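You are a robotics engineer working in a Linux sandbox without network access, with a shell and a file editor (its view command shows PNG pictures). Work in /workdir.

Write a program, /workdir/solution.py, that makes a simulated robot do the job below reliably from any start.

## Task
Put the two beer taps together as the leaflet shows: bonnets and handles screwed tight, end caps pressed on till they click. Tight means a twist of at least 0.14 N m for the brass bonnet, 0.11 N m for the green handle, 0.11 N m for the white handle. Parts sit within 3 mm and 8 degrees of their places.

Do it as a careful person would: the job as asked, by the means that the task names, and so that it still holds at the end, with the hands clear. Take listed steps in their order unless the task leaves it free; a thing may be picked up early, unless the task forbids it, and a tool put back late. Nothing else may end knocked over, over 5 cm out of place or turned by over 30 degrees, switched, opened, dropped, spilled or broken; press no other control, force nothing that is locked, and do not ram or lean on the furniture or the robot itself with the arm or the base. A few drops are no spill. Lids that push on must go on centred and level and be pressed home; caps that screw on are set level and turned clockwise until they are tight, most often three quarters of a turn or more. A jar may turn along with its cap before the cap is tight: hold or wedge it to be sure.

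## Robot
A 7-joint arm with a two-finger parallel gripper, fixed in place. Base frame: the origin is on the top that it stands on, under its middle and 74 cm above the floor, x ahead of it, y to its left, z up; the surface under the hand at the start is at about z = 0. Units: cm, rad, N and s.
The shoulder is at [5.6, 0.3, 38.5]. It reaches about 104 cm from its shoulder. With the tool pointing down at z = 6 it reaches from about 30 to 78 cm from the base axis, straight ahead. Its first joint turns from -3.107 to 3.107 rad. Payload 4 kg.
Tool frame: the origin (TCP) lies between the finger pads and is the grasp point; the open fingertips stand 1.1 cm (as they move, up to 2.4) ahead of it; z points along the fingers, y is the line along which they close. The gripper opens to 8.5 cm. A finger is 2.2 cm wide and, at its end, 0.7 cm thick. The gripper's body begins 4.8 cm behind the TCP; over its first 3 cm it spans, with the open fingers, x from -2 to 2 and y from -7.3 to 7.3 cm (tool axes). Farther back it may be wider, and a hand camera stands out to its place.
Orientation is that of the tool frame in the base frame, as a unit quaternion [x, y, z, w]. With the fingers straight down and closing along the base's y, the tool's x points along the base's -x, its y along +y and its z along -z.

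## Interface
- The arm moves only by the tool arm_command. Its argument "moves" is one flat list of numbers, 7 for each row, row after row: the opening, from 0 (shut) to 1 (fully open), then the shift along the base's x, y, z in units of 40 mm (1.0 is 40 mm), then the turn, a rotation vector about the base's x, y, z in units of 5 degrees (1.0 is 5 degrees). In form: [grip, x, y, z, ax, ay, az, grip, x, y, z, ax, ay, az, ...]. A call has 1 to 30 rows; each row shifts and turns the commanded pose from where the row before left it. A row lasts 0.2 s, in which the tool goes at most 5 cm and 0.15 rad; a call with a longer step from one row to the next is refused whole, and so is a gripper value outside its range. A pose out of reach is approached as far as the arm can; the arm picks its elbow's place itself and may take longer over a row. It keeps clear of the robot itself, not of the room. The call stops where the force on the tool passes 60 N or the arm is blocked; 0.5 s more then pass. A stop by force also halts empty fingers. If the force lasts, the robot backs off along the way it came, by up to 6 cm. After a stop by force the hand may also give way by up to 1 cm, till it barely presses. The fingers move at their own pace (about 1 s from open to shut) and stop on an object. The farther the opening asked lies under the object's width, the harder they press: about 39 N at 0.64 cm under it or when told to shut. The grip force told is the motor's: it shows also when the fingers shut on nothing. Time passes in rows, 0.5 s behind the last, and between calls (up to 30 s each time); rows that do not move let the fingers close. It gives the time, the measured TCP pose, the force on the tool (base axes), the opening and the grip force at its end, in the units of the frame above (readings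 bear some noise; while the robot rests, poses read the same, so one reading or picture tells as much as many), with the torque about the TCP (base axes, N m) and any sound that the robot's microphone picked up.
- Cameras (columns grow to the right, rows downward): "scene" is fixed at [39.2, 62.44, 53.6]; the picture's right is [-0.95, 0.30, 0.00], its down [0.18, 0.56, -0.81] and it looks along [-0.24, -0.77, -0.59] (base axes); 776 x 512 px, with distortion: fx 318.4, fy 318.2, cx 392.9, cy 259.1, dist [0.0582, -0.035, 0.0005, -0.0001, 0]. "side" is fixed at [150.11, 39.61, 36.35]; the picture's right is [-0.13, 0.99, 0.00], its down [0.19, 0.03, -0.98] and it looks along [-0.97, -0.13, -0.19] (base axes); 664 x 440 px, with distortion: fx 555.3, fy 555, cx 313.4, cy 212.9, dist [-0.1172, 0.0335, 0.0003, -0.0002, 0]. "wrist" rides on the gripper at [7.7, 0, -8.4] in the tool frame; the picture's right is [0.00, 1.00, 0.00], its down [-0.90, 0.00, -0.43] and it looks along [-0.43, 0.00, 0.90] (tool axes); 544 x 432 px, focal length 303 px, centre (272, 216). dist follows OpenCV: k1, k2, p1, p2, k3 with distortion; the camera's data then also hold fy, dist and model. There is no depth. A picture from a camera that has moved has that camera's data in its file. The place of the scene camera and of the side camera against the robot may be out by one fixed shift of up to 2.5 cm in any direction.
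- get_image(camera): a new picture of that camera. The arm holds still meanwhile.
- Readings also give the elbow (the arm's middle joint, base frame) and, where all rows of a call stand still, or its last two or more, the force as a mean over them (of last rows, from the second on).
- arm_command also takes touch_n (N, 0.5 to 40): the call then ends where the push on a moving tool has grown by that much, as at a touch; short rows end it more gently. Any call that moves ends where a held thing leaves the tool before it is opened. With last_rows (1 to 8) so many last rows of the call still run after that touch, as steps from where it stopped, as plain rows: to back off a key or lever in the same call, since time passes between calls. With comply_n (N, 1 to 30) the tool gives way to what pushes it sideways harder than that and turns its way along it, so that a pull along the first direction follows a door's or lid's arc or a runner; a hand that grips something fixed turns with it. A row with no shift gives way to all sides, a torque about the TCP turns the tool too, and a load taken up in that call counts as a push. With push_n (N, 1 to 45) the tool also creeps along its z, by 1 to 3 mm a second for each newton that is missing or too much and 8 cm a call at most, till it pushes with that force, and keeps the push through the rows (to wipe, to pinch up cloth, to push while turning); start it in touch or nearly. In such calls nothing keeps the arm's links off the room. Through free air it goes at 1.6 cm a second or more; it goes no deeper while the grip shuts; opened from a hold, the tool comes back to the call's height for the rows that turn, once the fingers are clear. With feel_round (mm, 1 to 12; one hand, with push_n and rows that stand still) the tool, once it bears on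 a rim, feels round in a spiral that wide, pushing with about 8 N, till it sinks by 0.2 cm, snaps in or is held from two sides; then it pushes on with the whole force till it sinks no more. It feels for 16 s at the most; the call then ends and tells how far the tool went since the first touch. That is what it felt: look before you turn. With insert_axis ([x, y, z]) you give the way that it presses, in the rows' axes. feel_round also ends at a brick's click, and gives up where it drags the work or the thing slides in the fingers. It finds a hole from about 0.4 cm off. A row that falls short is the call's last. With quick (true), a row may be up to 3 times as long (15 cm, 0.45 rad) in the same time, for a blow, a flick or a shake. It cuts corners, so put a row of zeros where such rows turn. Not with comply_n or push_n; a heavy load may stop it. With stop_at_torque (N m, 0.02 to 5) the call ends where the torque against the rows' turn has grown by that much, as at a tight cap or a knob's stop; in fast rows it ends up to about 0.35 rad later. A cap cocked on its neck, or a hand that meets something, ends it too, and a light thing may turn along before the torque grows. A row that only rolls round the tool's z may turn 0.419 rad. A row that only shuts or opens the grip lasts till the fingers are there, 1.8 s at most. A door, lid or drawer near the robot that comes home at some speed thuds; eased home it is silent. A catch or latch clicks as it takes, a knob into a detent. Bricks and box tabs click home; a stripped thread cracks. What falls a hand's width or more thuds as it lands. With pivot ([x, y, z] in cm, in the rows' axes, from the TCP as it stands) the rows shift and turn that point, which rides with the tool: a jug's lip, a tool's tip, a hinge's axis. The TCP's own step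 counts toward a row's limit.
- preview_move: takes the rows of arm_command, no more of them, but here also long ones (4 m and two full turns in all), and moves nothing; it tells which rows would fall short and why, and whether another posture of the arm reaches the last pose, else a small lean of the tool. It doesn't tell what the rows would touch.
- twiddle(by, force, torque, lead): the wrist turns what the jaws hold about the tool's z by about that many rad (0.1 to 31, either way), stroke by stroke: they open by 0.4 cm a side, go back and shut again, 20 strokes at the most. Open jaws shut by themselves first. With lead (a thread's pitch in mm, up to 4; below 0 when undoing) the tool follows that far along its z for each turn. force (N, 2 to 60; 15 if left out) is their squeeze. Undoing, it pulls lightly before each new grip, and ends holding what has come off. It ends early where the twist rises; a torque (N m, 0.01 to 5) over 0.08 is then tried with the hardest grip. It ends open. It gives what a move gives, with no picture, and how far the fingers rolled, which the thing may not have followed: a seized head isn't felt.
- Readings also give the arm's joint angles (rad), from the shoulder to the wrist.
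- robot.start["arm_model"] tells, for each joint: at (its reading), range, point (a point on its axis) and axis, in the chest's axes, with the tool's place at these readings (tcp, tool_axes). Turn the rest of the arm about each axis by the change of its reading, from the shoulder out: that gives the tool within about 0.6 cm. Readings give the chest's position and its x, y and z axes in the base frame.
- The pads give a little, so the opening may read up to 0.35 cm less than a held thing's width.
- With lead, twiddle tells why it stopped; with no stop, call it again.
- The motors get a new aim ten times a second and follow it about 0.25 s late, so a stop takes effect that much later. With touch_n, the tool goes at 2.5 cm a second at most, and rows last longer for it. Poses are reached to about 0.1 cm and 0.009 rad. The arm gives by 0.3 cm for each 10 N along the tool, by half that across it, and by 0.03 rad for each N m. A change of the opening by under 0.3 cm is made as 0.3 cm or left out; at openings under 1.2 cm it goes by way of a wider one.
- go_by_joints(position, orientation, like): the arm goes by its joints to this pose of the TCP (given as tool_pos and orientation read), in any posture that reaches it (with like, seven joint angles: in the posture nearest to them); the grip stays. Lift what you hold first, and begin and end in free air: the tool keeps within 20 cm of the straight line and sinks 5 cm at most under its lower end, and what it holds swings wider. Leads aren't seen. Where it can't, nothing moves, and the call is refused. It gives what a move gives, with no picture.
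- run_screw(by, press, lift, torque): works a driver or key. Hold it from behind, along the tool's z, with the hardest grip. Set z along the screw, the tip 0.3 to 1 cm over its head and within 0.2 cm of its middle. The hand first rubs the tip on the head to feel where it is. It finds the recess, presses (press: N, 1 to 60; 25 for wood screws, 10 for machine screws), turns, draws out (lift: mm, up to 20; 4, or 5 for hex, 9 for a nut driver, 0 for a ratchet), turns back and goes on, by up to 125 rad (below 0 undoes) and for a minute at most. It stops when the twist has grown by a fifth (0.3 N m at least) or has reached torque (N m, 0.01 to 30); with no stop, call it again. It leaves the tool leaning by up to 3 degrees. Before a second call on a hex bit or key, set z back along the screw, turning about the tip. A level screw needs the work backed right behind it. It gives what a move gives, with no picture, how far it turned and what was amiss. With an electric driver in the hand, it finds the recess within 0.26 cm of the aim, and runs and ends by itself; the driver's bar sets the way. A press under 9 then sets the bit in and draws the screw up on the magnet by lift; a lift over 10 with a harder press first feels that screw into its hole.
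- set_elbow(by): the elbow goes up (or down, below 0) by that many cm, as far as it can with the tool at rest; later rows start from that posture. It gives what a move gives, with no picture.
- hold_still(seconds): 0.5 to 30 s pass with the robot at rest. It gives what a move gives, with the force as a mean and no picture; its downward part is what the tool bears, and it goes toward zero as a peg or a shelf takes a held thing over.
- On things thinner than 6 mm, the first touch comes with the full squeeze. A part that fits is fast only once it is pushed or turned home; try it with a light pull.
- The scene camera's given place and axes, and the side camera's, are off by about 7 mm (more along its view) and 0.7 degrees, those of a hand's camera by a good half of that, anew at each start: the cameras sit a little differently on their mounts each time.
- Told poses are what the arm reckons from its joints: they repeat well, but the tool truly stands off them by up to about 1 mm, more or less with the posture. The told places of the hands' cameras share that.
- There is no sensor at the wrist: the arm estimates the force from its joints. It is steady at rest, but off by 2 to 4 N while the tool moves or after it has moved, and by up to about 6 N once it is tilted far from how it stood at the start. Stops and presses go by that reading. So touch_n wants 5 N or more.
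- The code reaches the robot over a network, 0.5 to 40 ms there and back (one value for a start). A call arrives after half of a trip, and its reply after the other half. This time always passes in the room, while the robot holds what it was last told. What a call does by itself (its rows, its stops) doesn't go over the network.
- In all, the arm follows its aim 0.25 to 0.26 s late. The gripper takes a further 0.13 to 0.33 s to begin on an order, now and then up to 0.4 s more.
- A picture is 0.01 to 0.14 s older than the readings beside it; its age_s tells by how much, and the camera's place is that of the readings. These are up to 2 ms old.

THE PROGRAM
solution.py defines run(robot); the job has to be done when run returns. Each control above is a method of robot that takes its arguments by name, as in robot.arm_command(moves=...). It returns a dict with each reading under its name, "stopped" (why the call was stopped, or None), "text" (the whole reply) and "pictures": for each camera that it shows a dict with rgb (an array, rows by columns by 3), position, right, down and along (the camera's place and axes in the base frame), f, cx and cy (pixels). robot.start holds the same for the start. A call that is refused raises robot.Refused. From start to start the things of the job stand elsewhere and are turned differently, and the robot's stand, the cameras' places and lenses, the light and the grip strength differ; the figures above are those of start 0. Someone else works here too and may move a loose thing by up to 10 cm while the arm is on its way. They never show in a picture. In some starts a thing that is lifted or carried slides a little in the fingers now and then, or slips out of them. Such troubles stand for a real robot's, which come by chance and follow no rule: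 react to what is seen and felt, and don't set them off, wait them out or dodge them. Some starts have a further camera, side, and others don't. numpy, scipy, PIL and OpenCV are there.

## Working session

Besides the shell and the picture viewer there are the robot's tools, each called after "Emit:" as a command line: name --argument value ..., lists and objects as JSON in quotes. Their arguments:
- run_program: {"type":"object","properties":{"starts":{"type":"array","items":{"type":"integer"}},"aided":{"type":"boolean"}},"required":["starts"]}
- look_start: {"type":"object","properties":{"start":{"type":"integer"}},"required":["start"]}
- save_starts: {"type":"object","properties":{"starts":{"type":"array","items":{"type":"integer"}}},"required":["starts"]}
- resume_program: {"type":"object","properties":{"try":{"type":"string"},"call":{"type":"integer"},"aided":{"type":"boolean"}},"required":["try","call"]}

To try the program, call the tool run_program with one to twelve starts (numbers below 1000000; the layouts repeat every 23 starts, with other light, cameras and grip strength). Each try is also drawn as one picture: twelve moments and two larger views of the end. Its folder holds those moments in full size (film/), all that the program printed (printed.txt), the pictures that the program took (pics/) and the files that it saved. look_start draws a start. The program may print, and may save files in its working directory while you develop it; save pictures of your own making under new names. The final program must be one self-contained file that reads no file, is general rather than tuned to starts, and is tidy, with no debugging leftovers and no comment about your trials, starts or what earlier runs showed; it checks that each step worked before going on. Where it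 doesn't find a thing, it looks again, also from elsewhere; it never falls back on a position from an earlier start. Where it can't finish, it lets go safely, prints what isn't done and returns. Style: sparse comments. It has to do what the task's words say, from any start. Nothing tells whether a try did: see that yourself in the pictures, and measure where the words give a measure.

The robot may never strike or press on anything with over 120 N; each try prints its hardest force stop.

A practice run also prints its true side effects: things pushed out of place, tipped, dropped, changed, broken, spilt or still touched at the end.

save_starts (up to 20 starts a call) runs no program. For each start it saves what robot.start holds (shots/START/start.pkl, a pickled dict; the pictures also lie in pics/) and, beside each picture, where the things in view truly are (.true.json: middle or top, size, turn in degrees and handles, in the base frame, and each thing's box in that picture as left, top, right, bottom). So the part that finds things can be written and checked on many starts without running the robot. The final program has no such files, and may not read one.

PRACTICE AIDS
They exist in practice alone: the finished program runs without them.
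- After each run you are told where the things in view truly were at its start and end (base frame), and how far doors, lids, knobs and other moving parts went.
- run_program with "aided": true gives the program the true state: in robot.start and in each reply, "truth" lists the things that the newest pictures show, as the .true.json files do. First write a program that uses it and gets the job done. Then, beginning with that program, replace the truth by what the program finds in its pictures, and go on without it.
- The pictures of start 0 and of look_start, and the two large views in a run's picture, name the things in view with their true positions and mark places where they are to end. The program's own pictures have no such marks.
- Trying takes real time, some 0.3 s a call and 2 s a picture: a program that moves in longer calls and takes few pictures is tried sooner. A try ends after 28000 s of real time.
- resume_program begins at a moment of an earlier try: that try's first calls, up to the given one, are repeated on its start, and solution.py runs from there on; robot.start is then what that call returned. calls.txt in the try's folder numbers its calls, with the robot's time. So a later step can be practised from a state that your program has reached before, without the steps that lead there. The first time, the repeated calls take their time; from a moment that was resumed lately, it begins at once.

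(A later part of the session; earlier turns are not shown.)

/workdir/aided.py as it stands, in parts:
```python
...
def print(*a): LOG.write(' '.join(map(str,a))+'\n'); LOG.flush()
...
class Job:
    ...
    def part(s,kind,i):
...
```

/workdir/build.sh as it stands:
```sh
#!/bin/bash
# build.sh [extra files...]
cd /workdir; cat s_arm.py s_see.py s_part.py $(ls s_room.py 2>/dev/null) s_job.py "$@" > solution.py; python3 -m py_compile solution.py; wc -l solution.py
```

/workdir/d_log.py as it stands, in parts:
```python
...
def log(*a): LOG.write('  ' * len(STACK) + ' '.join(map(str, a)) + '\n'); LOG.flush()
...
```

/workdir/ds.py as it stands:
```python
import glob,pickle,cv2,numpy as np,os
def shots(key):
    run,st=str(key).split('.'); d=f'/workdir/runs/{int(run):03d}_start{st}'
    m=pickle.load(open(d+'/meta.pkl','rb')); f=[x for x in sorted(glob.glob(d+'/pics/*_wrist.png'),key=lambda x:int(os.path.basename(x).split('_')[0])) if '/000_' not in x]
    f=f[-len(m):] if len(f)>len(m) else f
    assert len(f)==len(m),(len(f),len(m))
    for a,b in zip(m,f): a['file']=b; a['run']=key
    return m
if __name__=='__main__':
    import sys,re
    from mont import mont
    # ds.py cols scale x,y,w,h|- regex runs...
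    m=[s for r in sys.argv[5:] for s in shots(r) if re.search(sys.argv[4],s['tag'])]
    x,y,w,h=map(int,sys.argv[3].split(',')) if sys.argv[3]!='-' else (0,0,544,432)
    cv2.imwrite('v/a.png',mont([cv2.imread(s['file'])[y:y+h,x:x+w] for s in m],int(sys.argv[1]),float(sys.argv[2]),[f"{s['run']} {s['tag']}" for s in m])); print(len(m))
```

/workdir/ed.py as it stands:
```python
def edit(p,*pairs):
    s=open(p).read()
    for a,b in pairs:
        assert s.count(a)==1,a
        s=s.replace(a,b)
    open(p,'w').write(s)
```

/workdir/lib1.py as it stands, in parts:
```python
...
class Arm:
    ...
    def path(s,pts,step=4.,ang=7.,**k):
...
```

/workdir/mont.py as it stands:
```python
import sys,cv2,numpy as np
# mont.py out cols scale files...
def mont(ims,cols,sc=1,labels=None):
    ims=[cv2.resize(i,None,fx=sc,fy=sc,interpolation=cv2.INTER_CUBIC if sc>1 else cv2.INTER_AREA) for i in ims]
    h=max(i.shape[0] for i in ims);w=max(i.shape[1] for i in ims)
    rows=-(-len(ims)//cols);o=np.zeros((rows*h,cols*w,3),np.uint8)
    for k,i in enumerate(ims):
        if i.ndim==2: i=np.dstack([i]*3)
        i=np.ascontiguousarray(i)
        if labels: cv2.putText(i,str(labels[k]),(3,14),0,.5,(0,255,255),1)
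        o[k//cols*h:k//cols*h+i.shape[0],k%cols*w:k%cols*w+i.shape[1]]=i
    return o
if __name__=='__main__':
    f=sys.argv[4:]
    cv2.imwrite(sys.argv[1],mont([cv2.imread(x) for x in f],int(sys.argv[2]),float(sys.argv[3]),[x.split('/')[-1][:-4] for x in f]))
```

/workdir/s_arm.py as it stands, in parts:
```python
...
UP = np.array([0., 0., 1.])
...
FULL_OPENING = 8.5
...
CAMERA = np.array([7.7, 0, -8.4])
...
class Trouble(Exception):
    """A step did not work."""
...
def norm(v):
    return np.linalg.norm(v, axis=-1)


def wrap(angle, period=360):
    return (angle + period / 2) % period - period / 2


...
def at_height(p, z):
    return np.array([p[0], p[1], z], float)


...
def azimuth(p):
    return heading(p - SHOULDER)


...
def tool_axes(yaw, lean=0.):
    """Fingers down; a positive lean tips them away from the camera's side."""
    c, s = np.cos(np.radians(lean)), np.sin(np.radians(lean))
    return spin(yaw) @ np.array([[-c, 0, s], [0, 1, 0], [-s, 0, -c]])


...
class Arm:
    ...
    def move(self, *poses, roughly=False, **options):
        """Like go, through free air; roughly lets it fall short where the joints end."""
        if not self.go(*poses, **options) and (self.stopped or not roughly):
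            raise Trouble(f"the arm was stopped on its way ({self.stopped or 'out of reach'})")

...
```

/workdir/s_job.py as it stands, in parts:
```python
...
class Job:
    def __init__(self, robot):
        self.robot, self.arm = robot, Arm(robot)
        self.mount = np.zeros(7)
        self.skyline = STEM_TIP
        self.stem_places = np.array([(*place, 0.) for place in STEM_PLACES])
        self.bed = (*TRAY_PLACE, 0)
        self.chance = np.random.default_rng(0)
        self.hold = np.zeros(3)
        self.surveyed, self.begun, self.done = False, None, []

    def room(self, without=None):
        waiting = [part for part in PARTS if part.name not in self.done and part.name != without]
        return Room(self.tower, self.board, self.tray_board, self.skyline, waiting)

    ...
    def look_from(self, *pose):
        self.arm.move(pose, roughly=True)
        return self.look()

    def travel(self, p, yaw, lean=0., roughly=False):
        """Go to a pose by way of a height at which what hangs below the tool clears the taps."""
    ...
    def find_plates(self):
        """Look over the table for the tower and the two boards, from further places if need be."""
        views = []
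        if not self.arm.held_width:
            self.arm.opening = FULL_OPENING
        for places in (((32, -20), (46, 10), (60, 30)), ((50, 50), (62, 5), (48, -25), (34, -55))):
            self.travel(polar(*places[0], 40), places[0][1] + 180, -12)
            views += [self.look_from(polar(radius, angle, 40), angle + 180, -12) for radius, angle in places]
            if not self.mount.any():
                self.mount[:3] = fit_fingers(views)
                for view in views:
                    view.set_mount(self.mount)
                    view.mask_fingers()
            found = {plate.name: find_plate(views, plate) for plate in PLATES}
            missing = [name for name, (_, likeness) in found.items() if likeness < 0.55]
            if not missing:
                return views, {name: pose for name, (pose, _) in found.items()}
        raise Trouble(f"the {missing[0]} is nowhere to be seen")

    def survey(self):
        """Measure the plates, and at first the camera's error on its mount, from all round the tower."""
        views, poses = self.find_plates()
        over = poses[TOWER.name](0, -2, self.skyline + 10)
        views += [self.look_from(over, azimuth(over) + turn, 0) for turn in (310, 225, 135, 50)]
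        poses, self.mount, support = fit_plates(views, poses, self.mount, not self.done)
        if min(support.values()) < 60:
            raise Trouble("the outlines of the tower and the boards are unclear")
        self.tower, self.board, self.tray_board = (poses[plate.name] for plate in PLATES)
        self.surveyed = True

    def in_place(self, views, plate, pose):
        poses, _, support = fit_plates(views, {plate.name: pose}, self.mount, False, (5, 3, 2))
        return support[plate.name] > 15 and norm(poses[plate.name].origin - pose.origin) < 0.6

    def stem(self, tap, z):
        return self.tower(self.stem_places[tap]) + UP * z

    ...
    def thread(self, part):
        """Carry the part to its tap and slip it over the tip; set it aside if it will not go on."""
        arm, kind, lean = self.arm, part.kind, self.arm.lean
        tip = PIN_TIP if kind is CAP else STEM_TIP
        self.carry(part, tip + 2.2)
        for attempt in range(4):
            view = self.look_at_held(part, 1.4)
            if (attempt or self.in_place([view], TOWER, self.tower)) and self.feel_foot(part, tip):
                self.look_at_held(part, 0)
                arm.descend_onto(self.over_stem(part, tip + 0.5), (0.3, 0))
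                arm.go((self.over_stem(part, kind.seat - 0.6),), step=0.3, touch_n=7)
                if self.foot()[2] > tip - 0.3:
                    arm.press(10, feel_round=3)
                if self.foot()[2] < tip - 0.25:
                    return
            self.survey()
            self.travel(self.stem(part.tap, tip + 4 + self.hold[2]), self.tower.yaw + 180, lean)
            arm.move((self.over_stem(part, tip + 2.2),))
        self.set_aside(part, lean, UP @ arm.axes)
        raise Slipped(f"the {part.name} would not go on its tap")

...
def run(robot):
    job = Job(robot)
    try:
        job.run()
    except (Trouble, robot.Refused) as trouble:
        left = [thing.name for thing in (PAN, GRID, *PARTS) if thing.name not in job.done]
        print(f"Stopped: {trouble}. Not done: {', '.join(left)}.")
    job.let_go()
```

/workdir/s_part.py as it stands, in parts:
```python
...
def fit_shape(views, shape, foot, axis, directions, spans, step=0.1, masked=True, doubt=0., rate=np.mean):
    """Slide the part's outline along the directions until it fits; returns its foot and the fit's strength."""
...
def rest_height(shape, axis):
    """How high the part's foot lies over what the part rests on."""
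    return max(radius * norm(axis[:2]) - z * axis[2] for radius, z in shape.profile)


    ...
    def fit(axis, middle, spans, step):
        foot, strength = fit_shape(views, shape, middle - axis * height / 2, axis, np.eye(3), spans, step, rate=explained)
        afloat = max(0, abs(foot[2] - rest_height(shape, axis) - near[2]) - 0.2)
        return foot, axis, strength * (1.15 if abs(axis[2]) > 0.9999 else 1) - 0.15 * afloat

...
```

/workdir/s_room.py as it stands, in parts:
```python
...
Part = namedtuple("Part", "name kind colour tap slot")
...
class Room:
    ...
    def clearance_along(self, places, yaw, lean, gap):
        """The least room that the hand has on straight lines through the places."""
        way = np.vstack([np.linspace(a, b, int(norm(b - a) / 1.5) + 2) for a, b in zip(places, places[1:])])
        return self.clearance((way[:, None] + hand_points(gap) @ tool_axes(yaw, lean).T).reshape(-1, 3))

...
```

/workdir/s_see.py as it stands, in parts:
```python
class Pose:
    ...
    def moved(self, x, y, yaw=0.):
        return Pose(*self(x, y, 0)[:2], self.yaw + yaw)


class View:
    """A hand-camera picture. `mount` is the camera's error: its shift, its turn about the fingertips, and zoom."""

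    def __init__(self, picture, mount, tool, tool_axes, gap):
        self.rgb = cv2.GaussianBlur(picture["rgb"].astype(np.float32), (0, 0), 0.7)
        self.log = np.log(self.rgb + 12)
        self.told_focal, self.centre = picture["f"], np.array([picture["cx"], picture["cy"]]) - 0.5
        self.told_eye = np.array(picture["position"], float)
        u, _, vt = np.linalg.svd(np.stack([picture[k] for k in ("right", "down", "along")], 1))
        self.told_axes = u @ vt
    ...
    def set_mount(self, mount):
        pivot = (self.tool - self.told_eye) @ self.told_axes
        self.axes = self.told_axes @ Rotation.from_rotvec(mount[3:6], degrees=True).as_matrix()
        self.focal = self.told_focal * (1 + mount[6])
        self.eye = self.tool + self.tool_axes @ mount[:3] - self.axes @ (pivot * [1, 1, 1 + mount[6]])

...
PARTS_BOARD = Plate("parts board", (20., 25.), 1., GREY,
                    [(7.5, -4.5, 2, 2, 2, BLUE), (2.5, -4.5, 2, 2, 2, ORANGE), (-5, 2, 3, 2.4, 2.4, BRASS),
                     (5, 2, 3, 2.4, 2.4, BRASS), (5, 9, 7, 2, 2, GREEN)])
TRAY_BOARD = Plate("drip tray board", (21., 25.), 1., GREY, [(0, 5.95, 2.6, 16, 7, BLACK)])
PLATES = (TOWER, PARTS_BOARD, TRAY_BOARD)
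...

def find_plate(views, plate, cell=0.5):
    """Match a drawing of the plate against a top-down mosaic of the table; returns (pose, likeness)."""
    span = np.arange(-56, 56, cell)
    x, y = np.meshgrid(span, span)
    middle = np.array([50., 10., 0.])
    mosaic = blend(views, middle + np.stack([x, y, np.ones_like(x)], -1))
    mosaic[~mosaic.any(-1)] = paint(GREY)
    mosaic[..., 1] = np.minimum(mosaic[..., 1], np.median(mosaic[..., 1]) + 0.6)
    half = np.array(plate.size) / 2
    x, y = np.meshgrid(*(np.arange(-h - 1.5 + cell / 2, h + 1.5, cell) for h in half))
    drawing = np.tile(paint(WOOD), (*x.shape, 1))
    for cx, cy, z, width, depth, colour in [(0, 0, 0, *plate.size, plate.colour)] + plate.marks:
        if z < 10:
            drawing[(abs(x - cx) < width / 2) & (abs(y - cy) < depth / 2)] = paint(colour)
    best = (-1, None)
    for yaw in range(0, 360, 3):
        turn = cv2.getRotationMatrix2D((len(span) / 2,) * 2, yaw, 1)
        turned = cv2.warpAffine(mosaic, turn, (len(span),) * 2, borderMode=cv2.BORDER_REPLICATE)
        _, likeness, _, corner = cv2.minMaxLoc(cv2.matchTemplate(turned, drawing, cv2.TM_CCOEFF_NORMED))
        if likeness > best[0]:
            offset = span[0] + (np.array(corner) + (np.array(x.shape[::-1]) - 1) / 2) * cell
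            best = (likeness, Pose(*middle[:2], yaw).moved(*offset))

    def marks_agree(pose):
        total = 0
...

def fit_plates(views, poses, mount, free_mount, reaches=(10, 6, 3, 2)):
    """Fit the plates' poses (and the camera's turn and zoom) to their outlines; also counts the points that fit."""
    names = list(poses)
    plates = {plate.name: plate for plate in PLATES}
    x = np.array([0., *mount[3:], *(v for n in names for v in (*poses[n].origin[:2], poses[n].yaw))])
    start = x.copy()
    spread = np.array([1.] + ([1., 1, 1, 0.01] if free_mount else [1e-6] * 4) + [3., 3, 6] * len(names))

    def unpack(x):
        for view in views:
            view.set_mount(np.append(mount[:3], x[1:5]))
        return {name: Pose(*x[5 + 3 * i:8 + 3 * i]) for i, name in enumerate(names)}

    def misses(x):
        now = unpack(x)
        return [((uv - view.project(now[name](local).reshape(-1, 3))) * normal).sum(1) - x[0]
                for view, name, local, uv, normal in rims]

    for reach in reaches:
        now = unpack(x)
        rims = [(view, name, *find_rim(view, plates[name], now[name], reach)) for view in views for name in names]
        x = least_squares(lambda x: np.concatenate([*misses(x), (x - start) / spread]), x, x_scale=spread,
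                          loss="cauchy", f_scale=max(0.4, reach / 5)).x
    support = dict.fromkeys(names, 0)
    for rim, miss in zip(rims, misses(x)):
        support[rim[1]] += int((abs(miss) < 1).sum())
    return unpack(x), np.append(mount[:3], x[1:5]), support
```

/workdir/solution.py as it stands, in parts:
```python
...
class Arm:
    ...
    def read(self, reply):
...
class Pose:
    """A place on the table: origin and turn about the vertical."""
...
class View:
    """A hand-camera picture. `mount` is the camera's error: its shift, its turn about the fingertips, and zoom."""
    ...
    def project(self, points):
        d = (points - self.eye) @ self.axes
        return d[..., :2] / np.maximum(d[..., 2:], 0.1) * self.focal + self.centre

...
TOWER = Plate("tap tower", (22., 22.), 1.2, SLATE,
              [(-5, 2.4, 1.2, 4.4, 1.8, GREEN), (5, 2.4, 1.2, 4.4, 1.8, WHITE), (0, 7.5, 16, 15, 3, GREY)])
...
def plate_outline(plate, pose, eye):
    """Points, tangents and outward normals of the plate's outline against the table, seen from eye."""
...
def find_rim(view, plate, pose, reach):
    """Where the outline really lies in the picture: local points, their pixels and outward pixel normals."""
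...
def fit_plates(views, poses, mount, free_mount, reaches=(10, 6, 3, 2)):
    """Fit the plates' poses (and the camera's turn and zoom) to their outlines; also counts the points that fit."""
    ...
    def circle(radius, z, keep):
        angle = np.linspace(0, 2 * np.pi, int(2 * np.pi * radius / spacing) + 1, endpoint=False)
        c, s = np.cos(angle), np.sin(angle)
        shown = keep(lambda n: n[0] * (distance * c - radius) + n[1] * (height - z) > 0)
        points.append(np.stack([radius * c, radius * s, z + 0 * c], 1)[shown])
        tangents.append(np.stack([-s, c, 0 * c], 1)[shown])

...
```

```bash
cd /workdir && cat > t_inpl.py <<'E'
import sys; sys.path.insert(0,'.')
src=open('solution.py').read().split('# ---- dev logging')[0]
exec(src)
from ds import shots
from mont import mont
def view(s):
    p=dict(s['cam']); p['rgb']=cv2.imread(s['file'])[...,::-1]
    return View(p,s['mount'],s['pos'],s['axes'],s['gap'])
if __name__=='__main__':
    ims=[]
    for key,i in (('42.39',62),('42.39',74)):
        s=shots(key)[i]; v=view(s); pose=Pose(*s['poses']['tower'])
        im=cv2.imread(s['file'])
        loc,uv,n=find_rim(v,TOWER,pose,5)
        for p in v.project(pose(plate_outline(TOWER,pose,v.eye)[0])): cv2.circle(im,tuple(p.round().astype(int)),1,(0,0,255),-1)
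        for p in uv: cv2.circle(im,tuple(p.round().astype(int)),1,(0,255,0),-1)
        print(len(uv),((uv-v.project(pose(loc)))*n).sum(1).round(1), fit_plates([v],{TOWER.name:pose},s['mount'],False,(5,3,2))[2], s['cam'].get('age_s'))
        ims.append(im)
    cv2.imwrite('v/a.png',mont(ims,2,1.3,['a','b']))
E
python3 t_inpl.py
```

```text
47 [-0.5 -0.5 -0.5 -0.5 -0.4 -0.4 -0.4 -0.4 -0.4 -0.2 -0.2 -0.2 -0.3 -0.2
 -0.2 -0.2 -0.1 -0.1 -0.1 -0.2 -0.1 -0.1 -0.1  0.1  4.5  5.1 -0.4 -0.2
 -0.3 -0.1 -0.2  0.2  0.   0.3 -0.1 -0.  -0.   0.   0.   0.3  0.   0.
  0.   0.2  0.   0.3  0.2] {'tap tower': 5} 0.018
46 [-0.   0.   0.  -0.1 -0.  -0.  -0.1 -0.3 -0.4 -0.4 -0.3 -0.3 -0.5 -0.4
 -0.4 -0.3 -0.3 -0.3 -0.1 -0.1 -0.1 -0.2 -0.2 -0.1 -1.1 -0.2 -0.5 -0.4
 -0.2 -0.5 -0.2 -0.5 -0.5 -0.2 -0.5 -0.5 -0.5 -0.6 -0.5 -0.5 -0.6 -0.5
 -0.5 -0.6 -0.5 -0.5] {'tap tower': 48} 0.018
```

View /workdir/v/a.png

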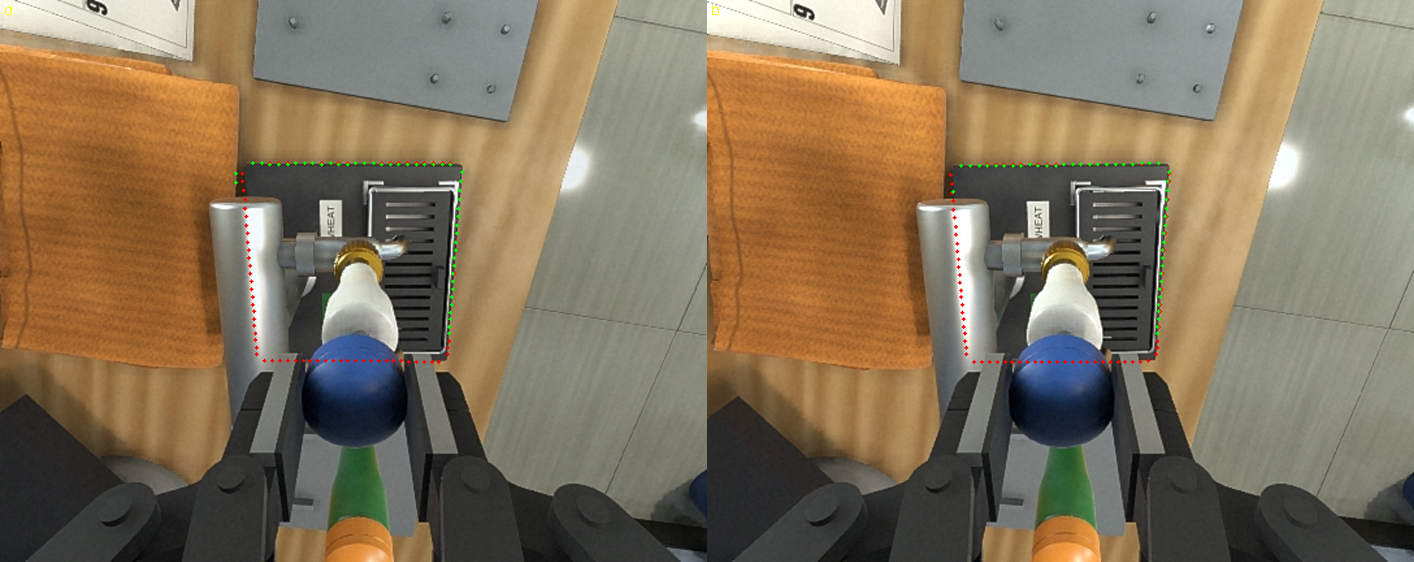

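```bash
cd /workdir && cat ed.py && python3 - <<'E'
from ed import edit
edit('s_see.py',
('''def find_plate(views, plate, cell=0.5):
    """Match a drawing of the plate against a top-down mosaic of the table; returns (pose, likeness)."""
    span = np.arange(-56, 56, cell)
    x, y = np.meshgrid(span, span)
    middle = np.array([50., 10., 0.])
''','''def find_plate(views, plate, last=None, cell=0.5):
    """Match a drawing of the plate against a top-down mosaic of the table; returns (pose, likeness).

    A plate that was measured before is looked for round its last pose, and without its marks, which may be gone.
    """
    middle, reach, yaws = np.array([50., 10., 0.]), 56, range(0, 360, 3)
    if last:
        middle, reach, yaws, plate = last.origin, 28, last.yaw + np.arange(-39, 40, 3), plate._replace(marks=[])
    span = np.arange(-reach, reach, cell)
    x, y = np.meshgrid(span, span)
'''),
('    for yaw in range(0, 360, 3):\n        turn = cv2','    for yaw in yaws:\n        turn = cv2'),
('''    spread = np.array([1.] + ([1., 1, 1, 0.01] if free_mount else [1e-6] * 4) + [3., 3, 6] * len(names))''',
 '''    spread = np.array(([1., 1, 1, 1, 0.01] if free_mount else [1e-6] * 5) + [3., 3, 6] * len(names))'''))
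E
./build.sh d_log.py; grep -c "survey ->" runs/03[0-9]_start*/log.txt runs/04*_start*/log.txt 2>/dev/null | grep -v ":1$\|:0$"
cat > t_re.py <<'E'
import sys,re
from t_inpl import *
rng=np.random.default_rng(1)
for key in sys.argv[1:]:
    m=shots(key); groups=[]; 
    for i,s in enumerate(m):
        if 'survey' in s['tag']:
            if groups and groups[-1][-1]==i-1 and not ('find_plates' in s['tag'] and 'find_plates' not in m[i-1]['tag']): groups[-1].append(i)
            else: groups.append([i])
    for g in groups:
        if g[-1]+1>=len(m): continue
        nx=m[g[-1]+1]; mount=nx['mount']; P=nx['poses']
        if not P: continue
        V=[view({**m[i],'mount':mount}) for i in g]
        out=[]
        for plate,k,views in ((TOWER,'tower',V[:3]),(PARTS_BOARD,'board',V[:3]),(TRAY_BOARD,'tray_board',V[:3]),(TOWER,'tower',V[-4:])):
            t=Pose(*P[k]) if k!='tray_board' else Pose(*next(s['poses'][k] for s in m if s['poses']))
            last=t.moved(*rng.uniform(-7,7,2),rng.uniform(-20,20))
            p,l=find_plate(views,plate,last)
            q,_,sup=fit_plates(V if len(views)==3 else views,{plate.name:p},mount,False); q=q[plate.name]
            out.append('%.2f e%.1f/%.0f ->%.2f/%.1f s%d'%(l,norm(p.origin-t.origin),wrap(p.yaw-t.yaw),norm(q.origin-t.origin),wrap(q.yaw-t.yaw),sup[plate.name]))
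        print(key,len(g),len(nx['done']),' | '.join(out),flush=True)
E
python3 t_re.py 42.35 42.36 42.37 42.38 42.39 42.40 42.41 42.42 42.43 42.44 42.45 37.34 37.25; python3 t_inpl.py | grep tower
```

```text
def edit(p,*pairs):
    s=open(p).read()
    for a,b in pairs:
        assert s.count(a)==1,a
        s=s.replace(a,b)
    open(p,'w').write(s)
1350 solution.py
runs/031_start1/log.txt:2
runs/034_start7/log.txt:7
runs/034_start9/log.txt:4
runs/036_start20/log.txt:3
runs/036_start21/log.txt:3
runs/036_start22/log.txt:5
runs/037_start34/log.txt:2
runs/039_start13/log.txt:3
runs/039_start34/log.txt:3
runs/040_start25/log.txt:2
runs/042_start39/log.txt:2
42.35 7 0 0.78 e0.1/1 ->0.10/0.0 s333 | 0.74 e0.1/-0 ->0.07/0.0 s345 | 0.76 e0.2/-1 ->0.05/-0.0 s302 | 0.73 e0.3/2 ->0.10/-0.0 s182
42.36 7 0 0.77 e0.2/1 ->0.13/-0.0 s302 | 0.70 e0.2/-1 ->0.08/-0.0 s336 | 0.74 e0.0/1 ->0.07/-0.1 s309 | 0.79 e0.2/-2 ->0.12/0.0 s170
42.37 7 0 0.78 e0.1/-1 ->0.13/0.0 s272 | 0.72 e0.1/1 ->0.10/-0.0 s268 | 0.73 e0.1/-1 ->0.09/-0.0 s339 | 0.67 e0.1/-1 ->0.14/-0.0 s158
42.38 7 0 0.73 e0.4/1 ->0.13/-0.0 s290 | 0.69 e0.2/-1 ->0.08/-0.0 s288 | 0.69 e0.1/2 ->0.09/-0.0 s335 | 0.71 e0.2/1 ->0.12/-0.0 s176
42.39 7 0 0.75 e0.2/1 ->0.10/0.0 s296 | 0.70 e0.2/0 ->0.07/-0.0 s332 | 0.72 e0.2/-1 ->0.06/-0.1 s357 | 0.75 e0.2/-1 ->0.10/-0.0 s172
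42.39 11 13 0.49 e0.2/-0 ->0.12/0.0 s385 | 0.93 e0.2/0 ->0.03/-0.1 s484 | 0.36 e0.3/0 ->0.08/0.1 s351 | 0.61 e0.2/-1 ->0.12/0.0 s158
42.40 7 0 0.76 e0.3/1 ->0.06/-0.0 s352 | 0.71 e0.1/-1 ->0.01/-0.1 s326 | 0.74 e0.2/0 ->0.04/0.0 s341 | 0.64 e0.3/0 ->0.05/-0.0 s194
42.41 7 0 0.77 e0.2/1 ->0.13/-0.0 s289 | 0.71 e0.1/-1 ->0.09/-0.1 s331 | 0.77 e0.2/-1 ->0.07/0.1 s308 | 0.77 e0.2/-0 ->0.12/-0.0 s175
42.42 7 0 0.75 e0.3/1 ->0.10/0.0 s324 | 0.72 e0.1/0 ->0.08/0.0 s279 | 0.74 e0.1/0 ->0.05/-0.1 s358 | 0.75 e0.1/-0 ->0.10/0.1 s184
42.43 7 0 0.74 e0.4/-1 ->0.08/0.0 s332 | 0.70 e0.2/2 ->0.04/-0.0 s342 | 0.74 e0.1/1 ->0.04/0.0 s330 | 0.71 e0.1/-2 ->0.08/0.0 s186
42.44 7 0 0.79 e0.0/0 ->0.15/0.1 s296 | 0.72 e0.2/1 ->0.11/0.0 s280 | 0.73 e0.3/0 ->0.09/-0.2 s340 | 0.75 e0.2/0 ->0.13/0.0 s183
42.45 7 0 0.75 e0.2/-0 ->0.09/0.0 s304 | 0.71 e0.1/2 ->0.07/0.0 s316 | 0.68 e0.2/1 ->0.05/-0.1 s358 | 0.67 e0.3/0 ->0.08/-0.0 s171
37.34 7 0 0.74 e0.3/1 ->0.06/0.0 s327 | 0.68 e0.0/1 ->0.06/-0.1 s326 | 0.70 e0.3/1 ->0.04/-0.0 s340 | 0.66 e0.1/0 ->0.06/-0.0 s149
37.34 7 3 0.73 e0.4/1 ->0.06/0.1 s334 | 0.69 e0.1/1 ->0.05/-0.1 s320 | 0.94 e0.1/1 ->0.07/0.1 s363 | 0.65 e0.3/-0 ->0.07/-0.0 s149
37.25 7 0 0.78 e0.3/1 ->0.25/-0.0 s293 | 0.70 e0.3/1 ->0.14/0.0 s185 | 0.76 e0.2/2 ->0.26/0.2 s207 | 0.71 e0.3/0 ->0.26/-0.0 s163
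  0.   0.2  0.   0.3  0.2] {'tap tower': 45} 0.018
 -0.5 -0.6 -0.5 -0.5] {'tap tower': 45} 0.018
```

```bash
cd /workdir && python3 - <<'E'
from ed import edit
edit('s_see.py',
('''    """A hand-camera picture. `mount` is the camera's error: its shift, its turn about the fingertips, and zoom."""''',
 '''    """A hand-camera picture; mount is the camera's error: shift, turn about the fingertips, zoom and edge bias."""'''),
('''    """Fit the plates' poses (and the camera's turn and zoom) to their outlines; also counts the points that fit."""''',
 '''    """Fit the plates' poses (and the camera's error) to their outlines; also counts the points that fit."""'''),
('x = np.array([0., *mount[3:], *(v','x = np.array([*mount[3:], *(v'),
('([1., 1, 1, 1, 0.01] if free_mount','([1., 1, 1, 0.01, 1] if free_mount'),
('view.set_mount(np.append(mount[:3], x[1:5]))','view.set_mount(np.append(mount[:3], x[:5]))'),
('* normal).sum(1) - x[0]','* normal).sum(1) - x[4]'),
('np.append(mount[:3], x[1:5]), support','np.append(mount[:3], x[:5]), support'))
edit('s_job.py',
('self.mount = np.zeros(7)','self.mount = np.zeros(8)'),
('''        views = []
        if not self.arm.held_width:
            self.arm.opening = FULL_OPENING
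''','''        views, lasts = [], (self.tower, self.board, self.tray_board) if self.done else (None,) * 3
        self.arm.opening = FULL_OPENING
'''),
('''            found = {plate.name: find_plate(views, plate) for plate in PLATES}
            missing = [name for name, (_, likeness) in found.items() if likeness < 0.55]
''','''            found = {plate.name: find_plate(views, plate, last) for plate, last in zip(PLATES, lasts)}
            missing = [name for name, (_, likeness) in found.items() if likeness < (0.3 if self.done else 0.55)]
'''),
('''    def survey(self):
        """Measure the plates, and at first the camera's error on its mount, from all round the tower."""
        views, poses = self.find_plates()
        over = poses[TOWER.name](0, -2, self.skyline + 10)
        views += [self.look_from(over, azimuth(over) + turn, 0) for turn in (310, 225, 135, 50)]
''','''    def look_round(self, tower, lean):
        over = tower(0, -2, self.skyline + 10)
        return [self.look_from(over, azimuth(over) + turn, lean) for turn in (310, 225, 135, 50)]

    def survey(self):
        """Measure the plates, and at first the camera's error on its mount, from all round the tower."""
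        views, poses = self.find_plates()
        views += self.look_round(poses[TOWER.name], 0)
'''),
('''    def in_place(self, views, plate, pose):''','''    def find_tower_again(self):
        """Measure the tower from above it, with a part in the fingers."""
        self.arm.move((at_height(self.arm.aim, max(self.arm.aim[2], self.skyline + 10)),))
        views = self.look_round(self.tower, self.arm.lean)
        pose, _ = find_plate(views, TOWER, self.tower)
        poses, _, support = fit_plates(views, {TOWER.name: pose}, self.mount, False)
        if support[TOWER.name] > 60:
            self.tower = poses[TOWER.name]

    def in_place(self, views, plate, pose):'''),
('''            self.survey()
            self.travel(self.stem(part.tap, tip + 4 + self.hold[2]), self.tower.yaw + 180, lean)
''','''            self.find_tower_again()
            self.travel(self.stem(part.tap, tip + 4 + self.hold[2]), self.tower.yaw + 180, lean)
'''))
E
./build.sh d_log.py
cat > t_re.py <<'E'
import sys,re
from t_inpl import *
rng=np.random.default_rng(1)
for key in sys.argv[1:]:
    m=shots(key); groups=[]; mount=None
    for i,s in enumerate(m):
        if 'survey' in s['tag']:
            if groups and groups[-1][-1]==i-1 and not ('find_plates' in s['tag'] and 'find_plates' not in m[i-1]['tag']): groups[-1].append(i)
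            else: groups.append([i])
    for g in groups:
        if g[-1]+1>=len(m): continue
        nx=m[g[-1]+1]; P=nx['poses']
        if not P: continue
        V=[view({**m[i],'mount':nx['mount']}) for i in g]
        if mount is None:
            _,mount,_=fit_plates(V,{p.name:Pose(*P[k]) for p,k in zip(PLATES,('tower','board','tray_board'))},np.append(nx['mount'][:7],0),True)
        out=[]
        for plate,k,views in ((TOWER,'tower',V[:3]),(PARTS_BOARD,'board',V[:3]),(TRAY_BOARD,'tray_board',V[:3]),(TOWER,'tower',V[-4:])):
            t=Pose(*P[k]) if k!='tray_board' else Pose(*next(s['poses'][k] for s in m if s['poses']))
            last=t.moved(*rng.uniform(-7,7,2),rng.uniform(-20,20))
            p,l=find_plate(views,plate,last)
            q,_,sup=fit_plates(V if len(views)==3 else views,{plate.name:p},mount,False); q=q[plate.name]
            out.append('%.2f ->%.2f/%.1f s%d'%(l,norm(q.origin-t.origin),wrap(q.yaw-t.yaw),sup[plate.name]))
        print(key,len(g),len(nx['done']),'b%.2f'%mount[7],' | '.join(out),flush=True)
    r=[]
    for i,s in enumerate(m):
        if s['tag'].startswith('assemble/thread/look_at_held') and 'look_at_held' not in m[i-1]['tag']:
            t=Pose(*s['poses']['tower']); q,_,sup=fit_plates([view({**s,'mount':mount})],{TOWER.name:t},mount,False,(5,3,2))
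            r.append('%.2f/%d'%(norm(q[TOWER.name].origin-t.origin),sup[TOWER.name]))
    print('   ',*r)
E
python3 t_re.py 42.35 42.36 42.37 42.38 42.39 42.40 42.41 42.44 42.45 37.34 37.25 37.23
```

```text
1361 solution.py
42.35 7 0 b-0.53 0.78 ->0.00/0.0 s420 | 0.74 ->0.00/0.0 s341 | 0.76 ->0.00/0.0 s299 | 0.73 ->0.00/-0.0 s244
    0.07/30 0.04/52 0.03/33 0.05/48 0.07/29 0.02/50 0.02/30 0.02/52 0.05/33 0.05/52 0.02/33 0.06/46
42.36 7 0 b-0.62 0.77 ->0.00/0.0 s427 | 0.70 ->0.00/-0.0 s347 | 0.74 ->0.00/-0.0 s322 | 0.79 ->0.00/0.0 s245
    0.14/29 0.02/48 0.12/32 0.10/45 0.09/28 0.02/50 0.12/33 0.03/48 0.11/31 0.04/54 0.06/35 0.01/47
42.37 7 0 b-0.65 0.78 ->0.00/-0.0 s419 | 0.72 ->0.00/0.0 s325 | 0.73 ->0.00/0.0 s356 | 0.67 ->0.01/-0.1 s221
    0.17/29 0.08/49 0.15/32 0.12/46 0.16/30 0.02/49 0.06/29 0.06/48 0.05/31 0.05/52 0.04/34 0.04/48
42.38 7 0 b-0.69 0.73 ->0.00/-0.0 s431 | 0.69 ->0.00/-0.0 s324 | 0.69 ->0.00/-0.0 s360 | 0.71 ->0.01/-0.0 s245
    0.10/30 0.06/52 0.14/32 0.09/49 0.11/30 0.08/49 0.10/30 0.06/49 0.08/32 0.07/54 0.07/36 0.07/47
42.39 7 0 b-0.56 0.75 ->0.00/0.0 s417 | 0.70 ->0.00/-0.0 s349 | 0.72 ->0.00/-0.0 s369 | 0.75 ->0.01/0.0 s236
42.39 11 13 b-0.56 0.49 ->0.01/0.0 s505 | 0.93 ->0.01/-0.0 s565 | 0.36 ->0.03/0.0 s415 | 0.61 ->0.01/0.0 s219
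    0.11/29 0.04/53 0.12/32 0.07/48 0.10/29 0.02/49 0.06/30 0.05/51 0.04/31 0.04/63 0.03/34 0.08/48 0.05/48
42.40 7 0 b-0.34 0.76 ->0.00/-0.0 s422 | 0.71 ->0.00/-0.0 s333 | 0.74 ->0.00/-0.0 s359 | 0.64 ->0.01/-0.0 s231
    0.14/29 0.10/52 0.12/31 0.08/49 0.15/30 0.10/52 0.13/30 0.09/52 0.16/34 0.09/52 0.12/35 0.04/47
42.41 7 0 b-0.62 0.77 ->0.00/-0.0 s433 | 0.71 ->0.00/0.0 s366 | 0.77 ->0.00/-0.0 s327 | 0.77 ->0.01/0.0 s254
    0.09/30 0.04/48 0.12/32 0.05/47 0.10/30 0.07/47 0.10/32 0.05/48 0.09/34 0.04/52 0.07/36 0.08/47
42.44 7 0 b-0.70 0.77 ->0.00/-0.0 s421 | 0.72 ->0.00/0.0 s351 | 0.73 ->0.00/0.0 s359 | 0.76 ->0.02/-0.0 s251
    0.13/30 0.03/49 0.13/33 0.06/45 0.11/30 0.01/47 0.08/32 0.01/46 0.09/33 0.04/49 0.06/36 0.03/45
42.45 7 0 b-0.49 0.75 ->0.00/-0.0 s424 | 0.70 ->0.00/0.0 s355 | 0.69 ->0.00/0.0 s355 | 0.66 ->0.01/0.0 s240
    0.07/29 0.05/49 0.08/32 0.09/46 0.07/29 0.04/53 0.09/30 0.03/47 0.05/34 0.04/51 0.08/37 0.06/52
37.34 7 0 b-0.37 0.74 ->0.00/-0.0 s380 | 0.66 ->0.00/0.0 s342 | 0.70 ->0.00/-0.0 s342 | 0.65 ->0.01/-0.0 s203
37.34 7 3 b-0.37 0.74 ->0.00/0.0 s390 | 0.68 ->0.00/0.0 s336 | 0.92 ->0.05/0.1 s348 | 0.65 ->0.02/-0.0 s192
    0.40/18 0.23/19 0.16/32 0.29/25 0.10/29 0.17/21 0.09/38 0.20/24 0.06/36 0.08/20 0.09/36 0.17/34 0.14/41
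37.25 7 0 b-1.12 0.78 ->0.00/0.0 s356 | 0.71 ->0.00/0.0 s278 | 0.76 ->0.01/-0.0 s319 | 0.72 ->0.07/0.0 s185
    0.06/29 0.07/47 0.10/31 0.09/40 0.09/29 0.03/46 0.07/30 0.03/47 0.02/32 0.10/49 0.09/33 0.14/47
37.23 7 0 b-0.41 0.77 ->0.00/0.0 s427 | 0.72 ->0.00/-0.0 s357 | 0.77 ->0.00/-0.0 s359 | 0.70 ->0.01/-0.0 s236
    0.14/29 0.09/51 0.11/33 0.09/48 0.13/30 0.08/51 0.10/31 0.08/50 0.07/33 0.06/51 0.20/36 0.22/47
```

```bash
cd /workdir && cat > t_re2.py <<'E'
import sys,re
from t_inpl import *
rng=np.random.default_rng(1)
data=[]
for key in sys.argv[1:]:
    m=shots(key); g=[i for i,s in enumerate(m[:7])]; nx=m[7]; P=nx['poses']
    V=[view({**m[i],'mount':nx['mount']}) for i in g]
    _,mount,_=fit_plates(V,{p.name:Pose(*P[k]) for p,k in zip(PLATES,('tower','board','tray_board'))},np.append(nx['mount'][:7],0),True)
    for i,s in enumerate(m):
        if s['tag'].startswith('assemble/thread/look_at_held') and 'look_at_held' not in m[i-1]['tag']:
            data.append((key,view({**s,'mount':mount}),Pose(*s['poses']['tower']),mount))
for reaches in ((5,3,2),(10,6,3,2),(16,9,4,2),(22,12,6,3,2)):
    res={}
    for d in (0,0.5,0.8,1.2,2,4):
        ok=[]
        for key,v,t,mount in data:
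            if key=='37.34' and d: continue
            a=rng.uniform(0,6.28); t2=t.moved(d*np.cos(a),d*np.sin(a))
            q,_,sup=fit_plates([v],{TOWER.name:t2},mount,False,reaches)
            ok.append(sup[TOWER.name]>15 and norm(q[TOWER.name].origin-t2.origin)<0.35)
        res[d]='%d/%d'%(sum(ok),len(ok))
        if d==0: print([data[i][0] for i in range(len(ok)) if not ok[i]])
    print(reaches,res,flush=True)
E
python3 t_re2.py 42.35 42.36 42.37 42.38 42.39 42.40 42.41 42.42 42.43 42.44 42.45 37.34 37.25 37.23 37.24 37.28
```

```text
['37.34']
(5, 3, 2) {0: '193/194', 0.5: '4/181', 0.8: '27/181', 1.2: '42/181', 2: '23/181', 4: '11/181'}
['37.34', '37.34']
(10, 6, 3, 2) {0: '192/194', 0.5: '2/181', 0.8: '0/181', 1.2: '4/181', 2: '11/181', 4: '11/181'}
['42.35', '42.39', '42.41', '37.34', '37.34', '37.25', '37.23', '37.28']
(16, 9, 4, 2) {0: '186/194', 0.5: '2/181', 0.8: '0/181', 1.2: '1/181', 2: '0/181', 4: '4/181'}
['42.35', '42.35', '42.36', '42.37', '42.39', '42.39', '42.39', '42.40', '42.41', '42.42', '42.43', '42.44', '37.34', '37.34', '37.25', '37.25', '37.23', '37.24', '37.28']
(22, 12, 6, 3, 2) {0: '175/194', 0.5: '1/181', 0.8: '0/181', 1.2: '2/181', 2: '0/181', 4: '1/181'}
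```

```bash
cd /workdir && python3 - <<'E'
from ed import edit
edit('s_see.py',
('def fit_plates(views, poses, mount, free_mount, reaches=(10, 6, 3, 2)):','def fit_plates(views, poses, mount, free_mount):'),
('    for reach in reaches:','    for reach in (10, 6, 3, 2):'))
edit('s_job.py',
('''self.mount, False, (5, 3, 2))''','''self.mount, False)'''),
('''norm(poses[plate.name].origin - pose.origin) < 0.6''','''norm(poses[plate.name].origin - pose.origin) < 0.35'''))
E
awk 'length>120{print FILENAME":"FNR": "$0}' s_*.py; python3 -m pyflakes solution.py 2>&1 | head; cat build.sh
```

```text
s_job.py:127:         if min(room.clearance_along([arm.aim, poses[0][0]], turn, 8, FULL_OPENING) for turn in (arm.yaw, poses[0][1])) < 0.1:
s_job.py:218:         self.sweep_poses = [(eye - tool_axes(azimuth(eye) + 180, -15) @ CAMERA, azimuth(eye) + 180, -15) for eye in eyes]
s_part.py:101:         foot, strength = fit_shape(views, shape, middle - axis * height / 2, axis, np.eye(3), spans, step, rate=explained)
s_part.py:107:     fits = [fit(axis, near + UP * (rest_height(shape, axis) + axis[2] * height / 2), [reach, reach, 1.2], reach / 10 + 0.05)
s_room.py:25:          Part("first friction ring", RING, WHITE, 0, (2.5, -10)), Part("second friction ring", RING, WHITE, 1, (7.5, -10)),
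python3.13: No module named pyflakes
#!/bin/bash
# build.sh [extra files...]
cd /workdir; cat s_arm.py s_see.py s_part.py $(ls s_room.py 2>/dev/null) s_job.py "$@" > solution.py; python3 -m py_compile solution.py; wc -l solution.py
```

```bash
cd /workdir && python3 - <<'E'
from ed import edit
edit('s_job.py',
('''        if min(room.clearance_along([arm.aim, poses[0][0]], turn, 8, FULL_OPENING) for turn in (arm.yaw, poses[0][1])) < 0.1:
''','''        way = [arm.aim, poses[0][0]]
        if min(room.clearance_along(way, turn, 8, FULL_OPENING) for turn in (arm.yaw, poses[0][1])) < 0.1:
'''),
('''        self.sweep_poses = [(eye - tool_axes(azimuth(eye) + 180, -15) @ CAMERA, azimuth(eye) + 180, -15) for eye in eyes]
''','''        yaws = [azimuth(eye) + 180 for eye in eyes]
        self.sweep_poses = [(eye - tool_axes(yaw, -15) @ CAMERA, yaw, -15) for eye, yaw in zip(eyes, yaws)]
'''),
('    except (Trouble, robot.Refused) as trouble:','    except (Trouble, ValueError, robot.Refused) as trouble:'))
edit('s_part.py',
('''        foot, strength = fit_shape(views, shape, middle - axis * height / 2, axis, np.eye(3), spans, step, rate=explained)
''','''        guess = middle - axis * height / 2
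        foot, strength = fit_shape(views, shape, guess, axis, np.eye(3), spans, step, rate=explained)
'''),
('''    fits = [fit(axis, near + UP * (rest_height(shape, axis) + axis[2] * height / 2), [reach, reach, 1.2], reach / 10 + 0.05)
            for axis in axes]
''','''    middles = [near + UP * (rest_height(shape, axis) + axis[2] * height / 2) for axis in axes]
    fits = [fit(axis, middle, [reach, reach, 1.2], reach / 10 + 0.05) for axis, middle in zip(axes, middles)]
'''))
edit('s_room.py',
('''(2.5, -10)), Part("second friction ring"''','''(2.5, -10)),
         Part("second friction ring"'''))
E
cat > d_shift.py <<'E'

_thread = Job.thread; _asm = Job.assemble; SEEN = set()
SH = {'first seal': 0.9, 'second friction ring': 0.3, 'first bonnet': 2.5, 'first collar': 0.3, 'green handle': 0.7, 'white handle': 3, 'blue cap': 1.2}
def thread(self, part):
    if part.name in SH and part.name not in SEEN:
        SEEN.add(part.name); a = np.random.default_rng(int(self.arm.reply['clock'] * 100)).uniform(0, 6.28)
        self.tower = self.tower.moved(SH[part.name] * np.cos(a), SH[part.name] * np.sin(a)); log('SHIFT', SH[part.name], a)
    return _thread(self, part)
def assemble(self, part):
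    if part.name == 'orange cap' and 'x' not in SEEN:
        SEEN.add('x'); raise Trouble('test')
    return _asm(self, part)
Job.thread = thread; Job.assemble = assemble
E
./build.sh d_shift.py d_log.py; awk 'length>120{print FILENAME":"FNR": "$0}' s_*.py
```

```text
1378 solution.py
```

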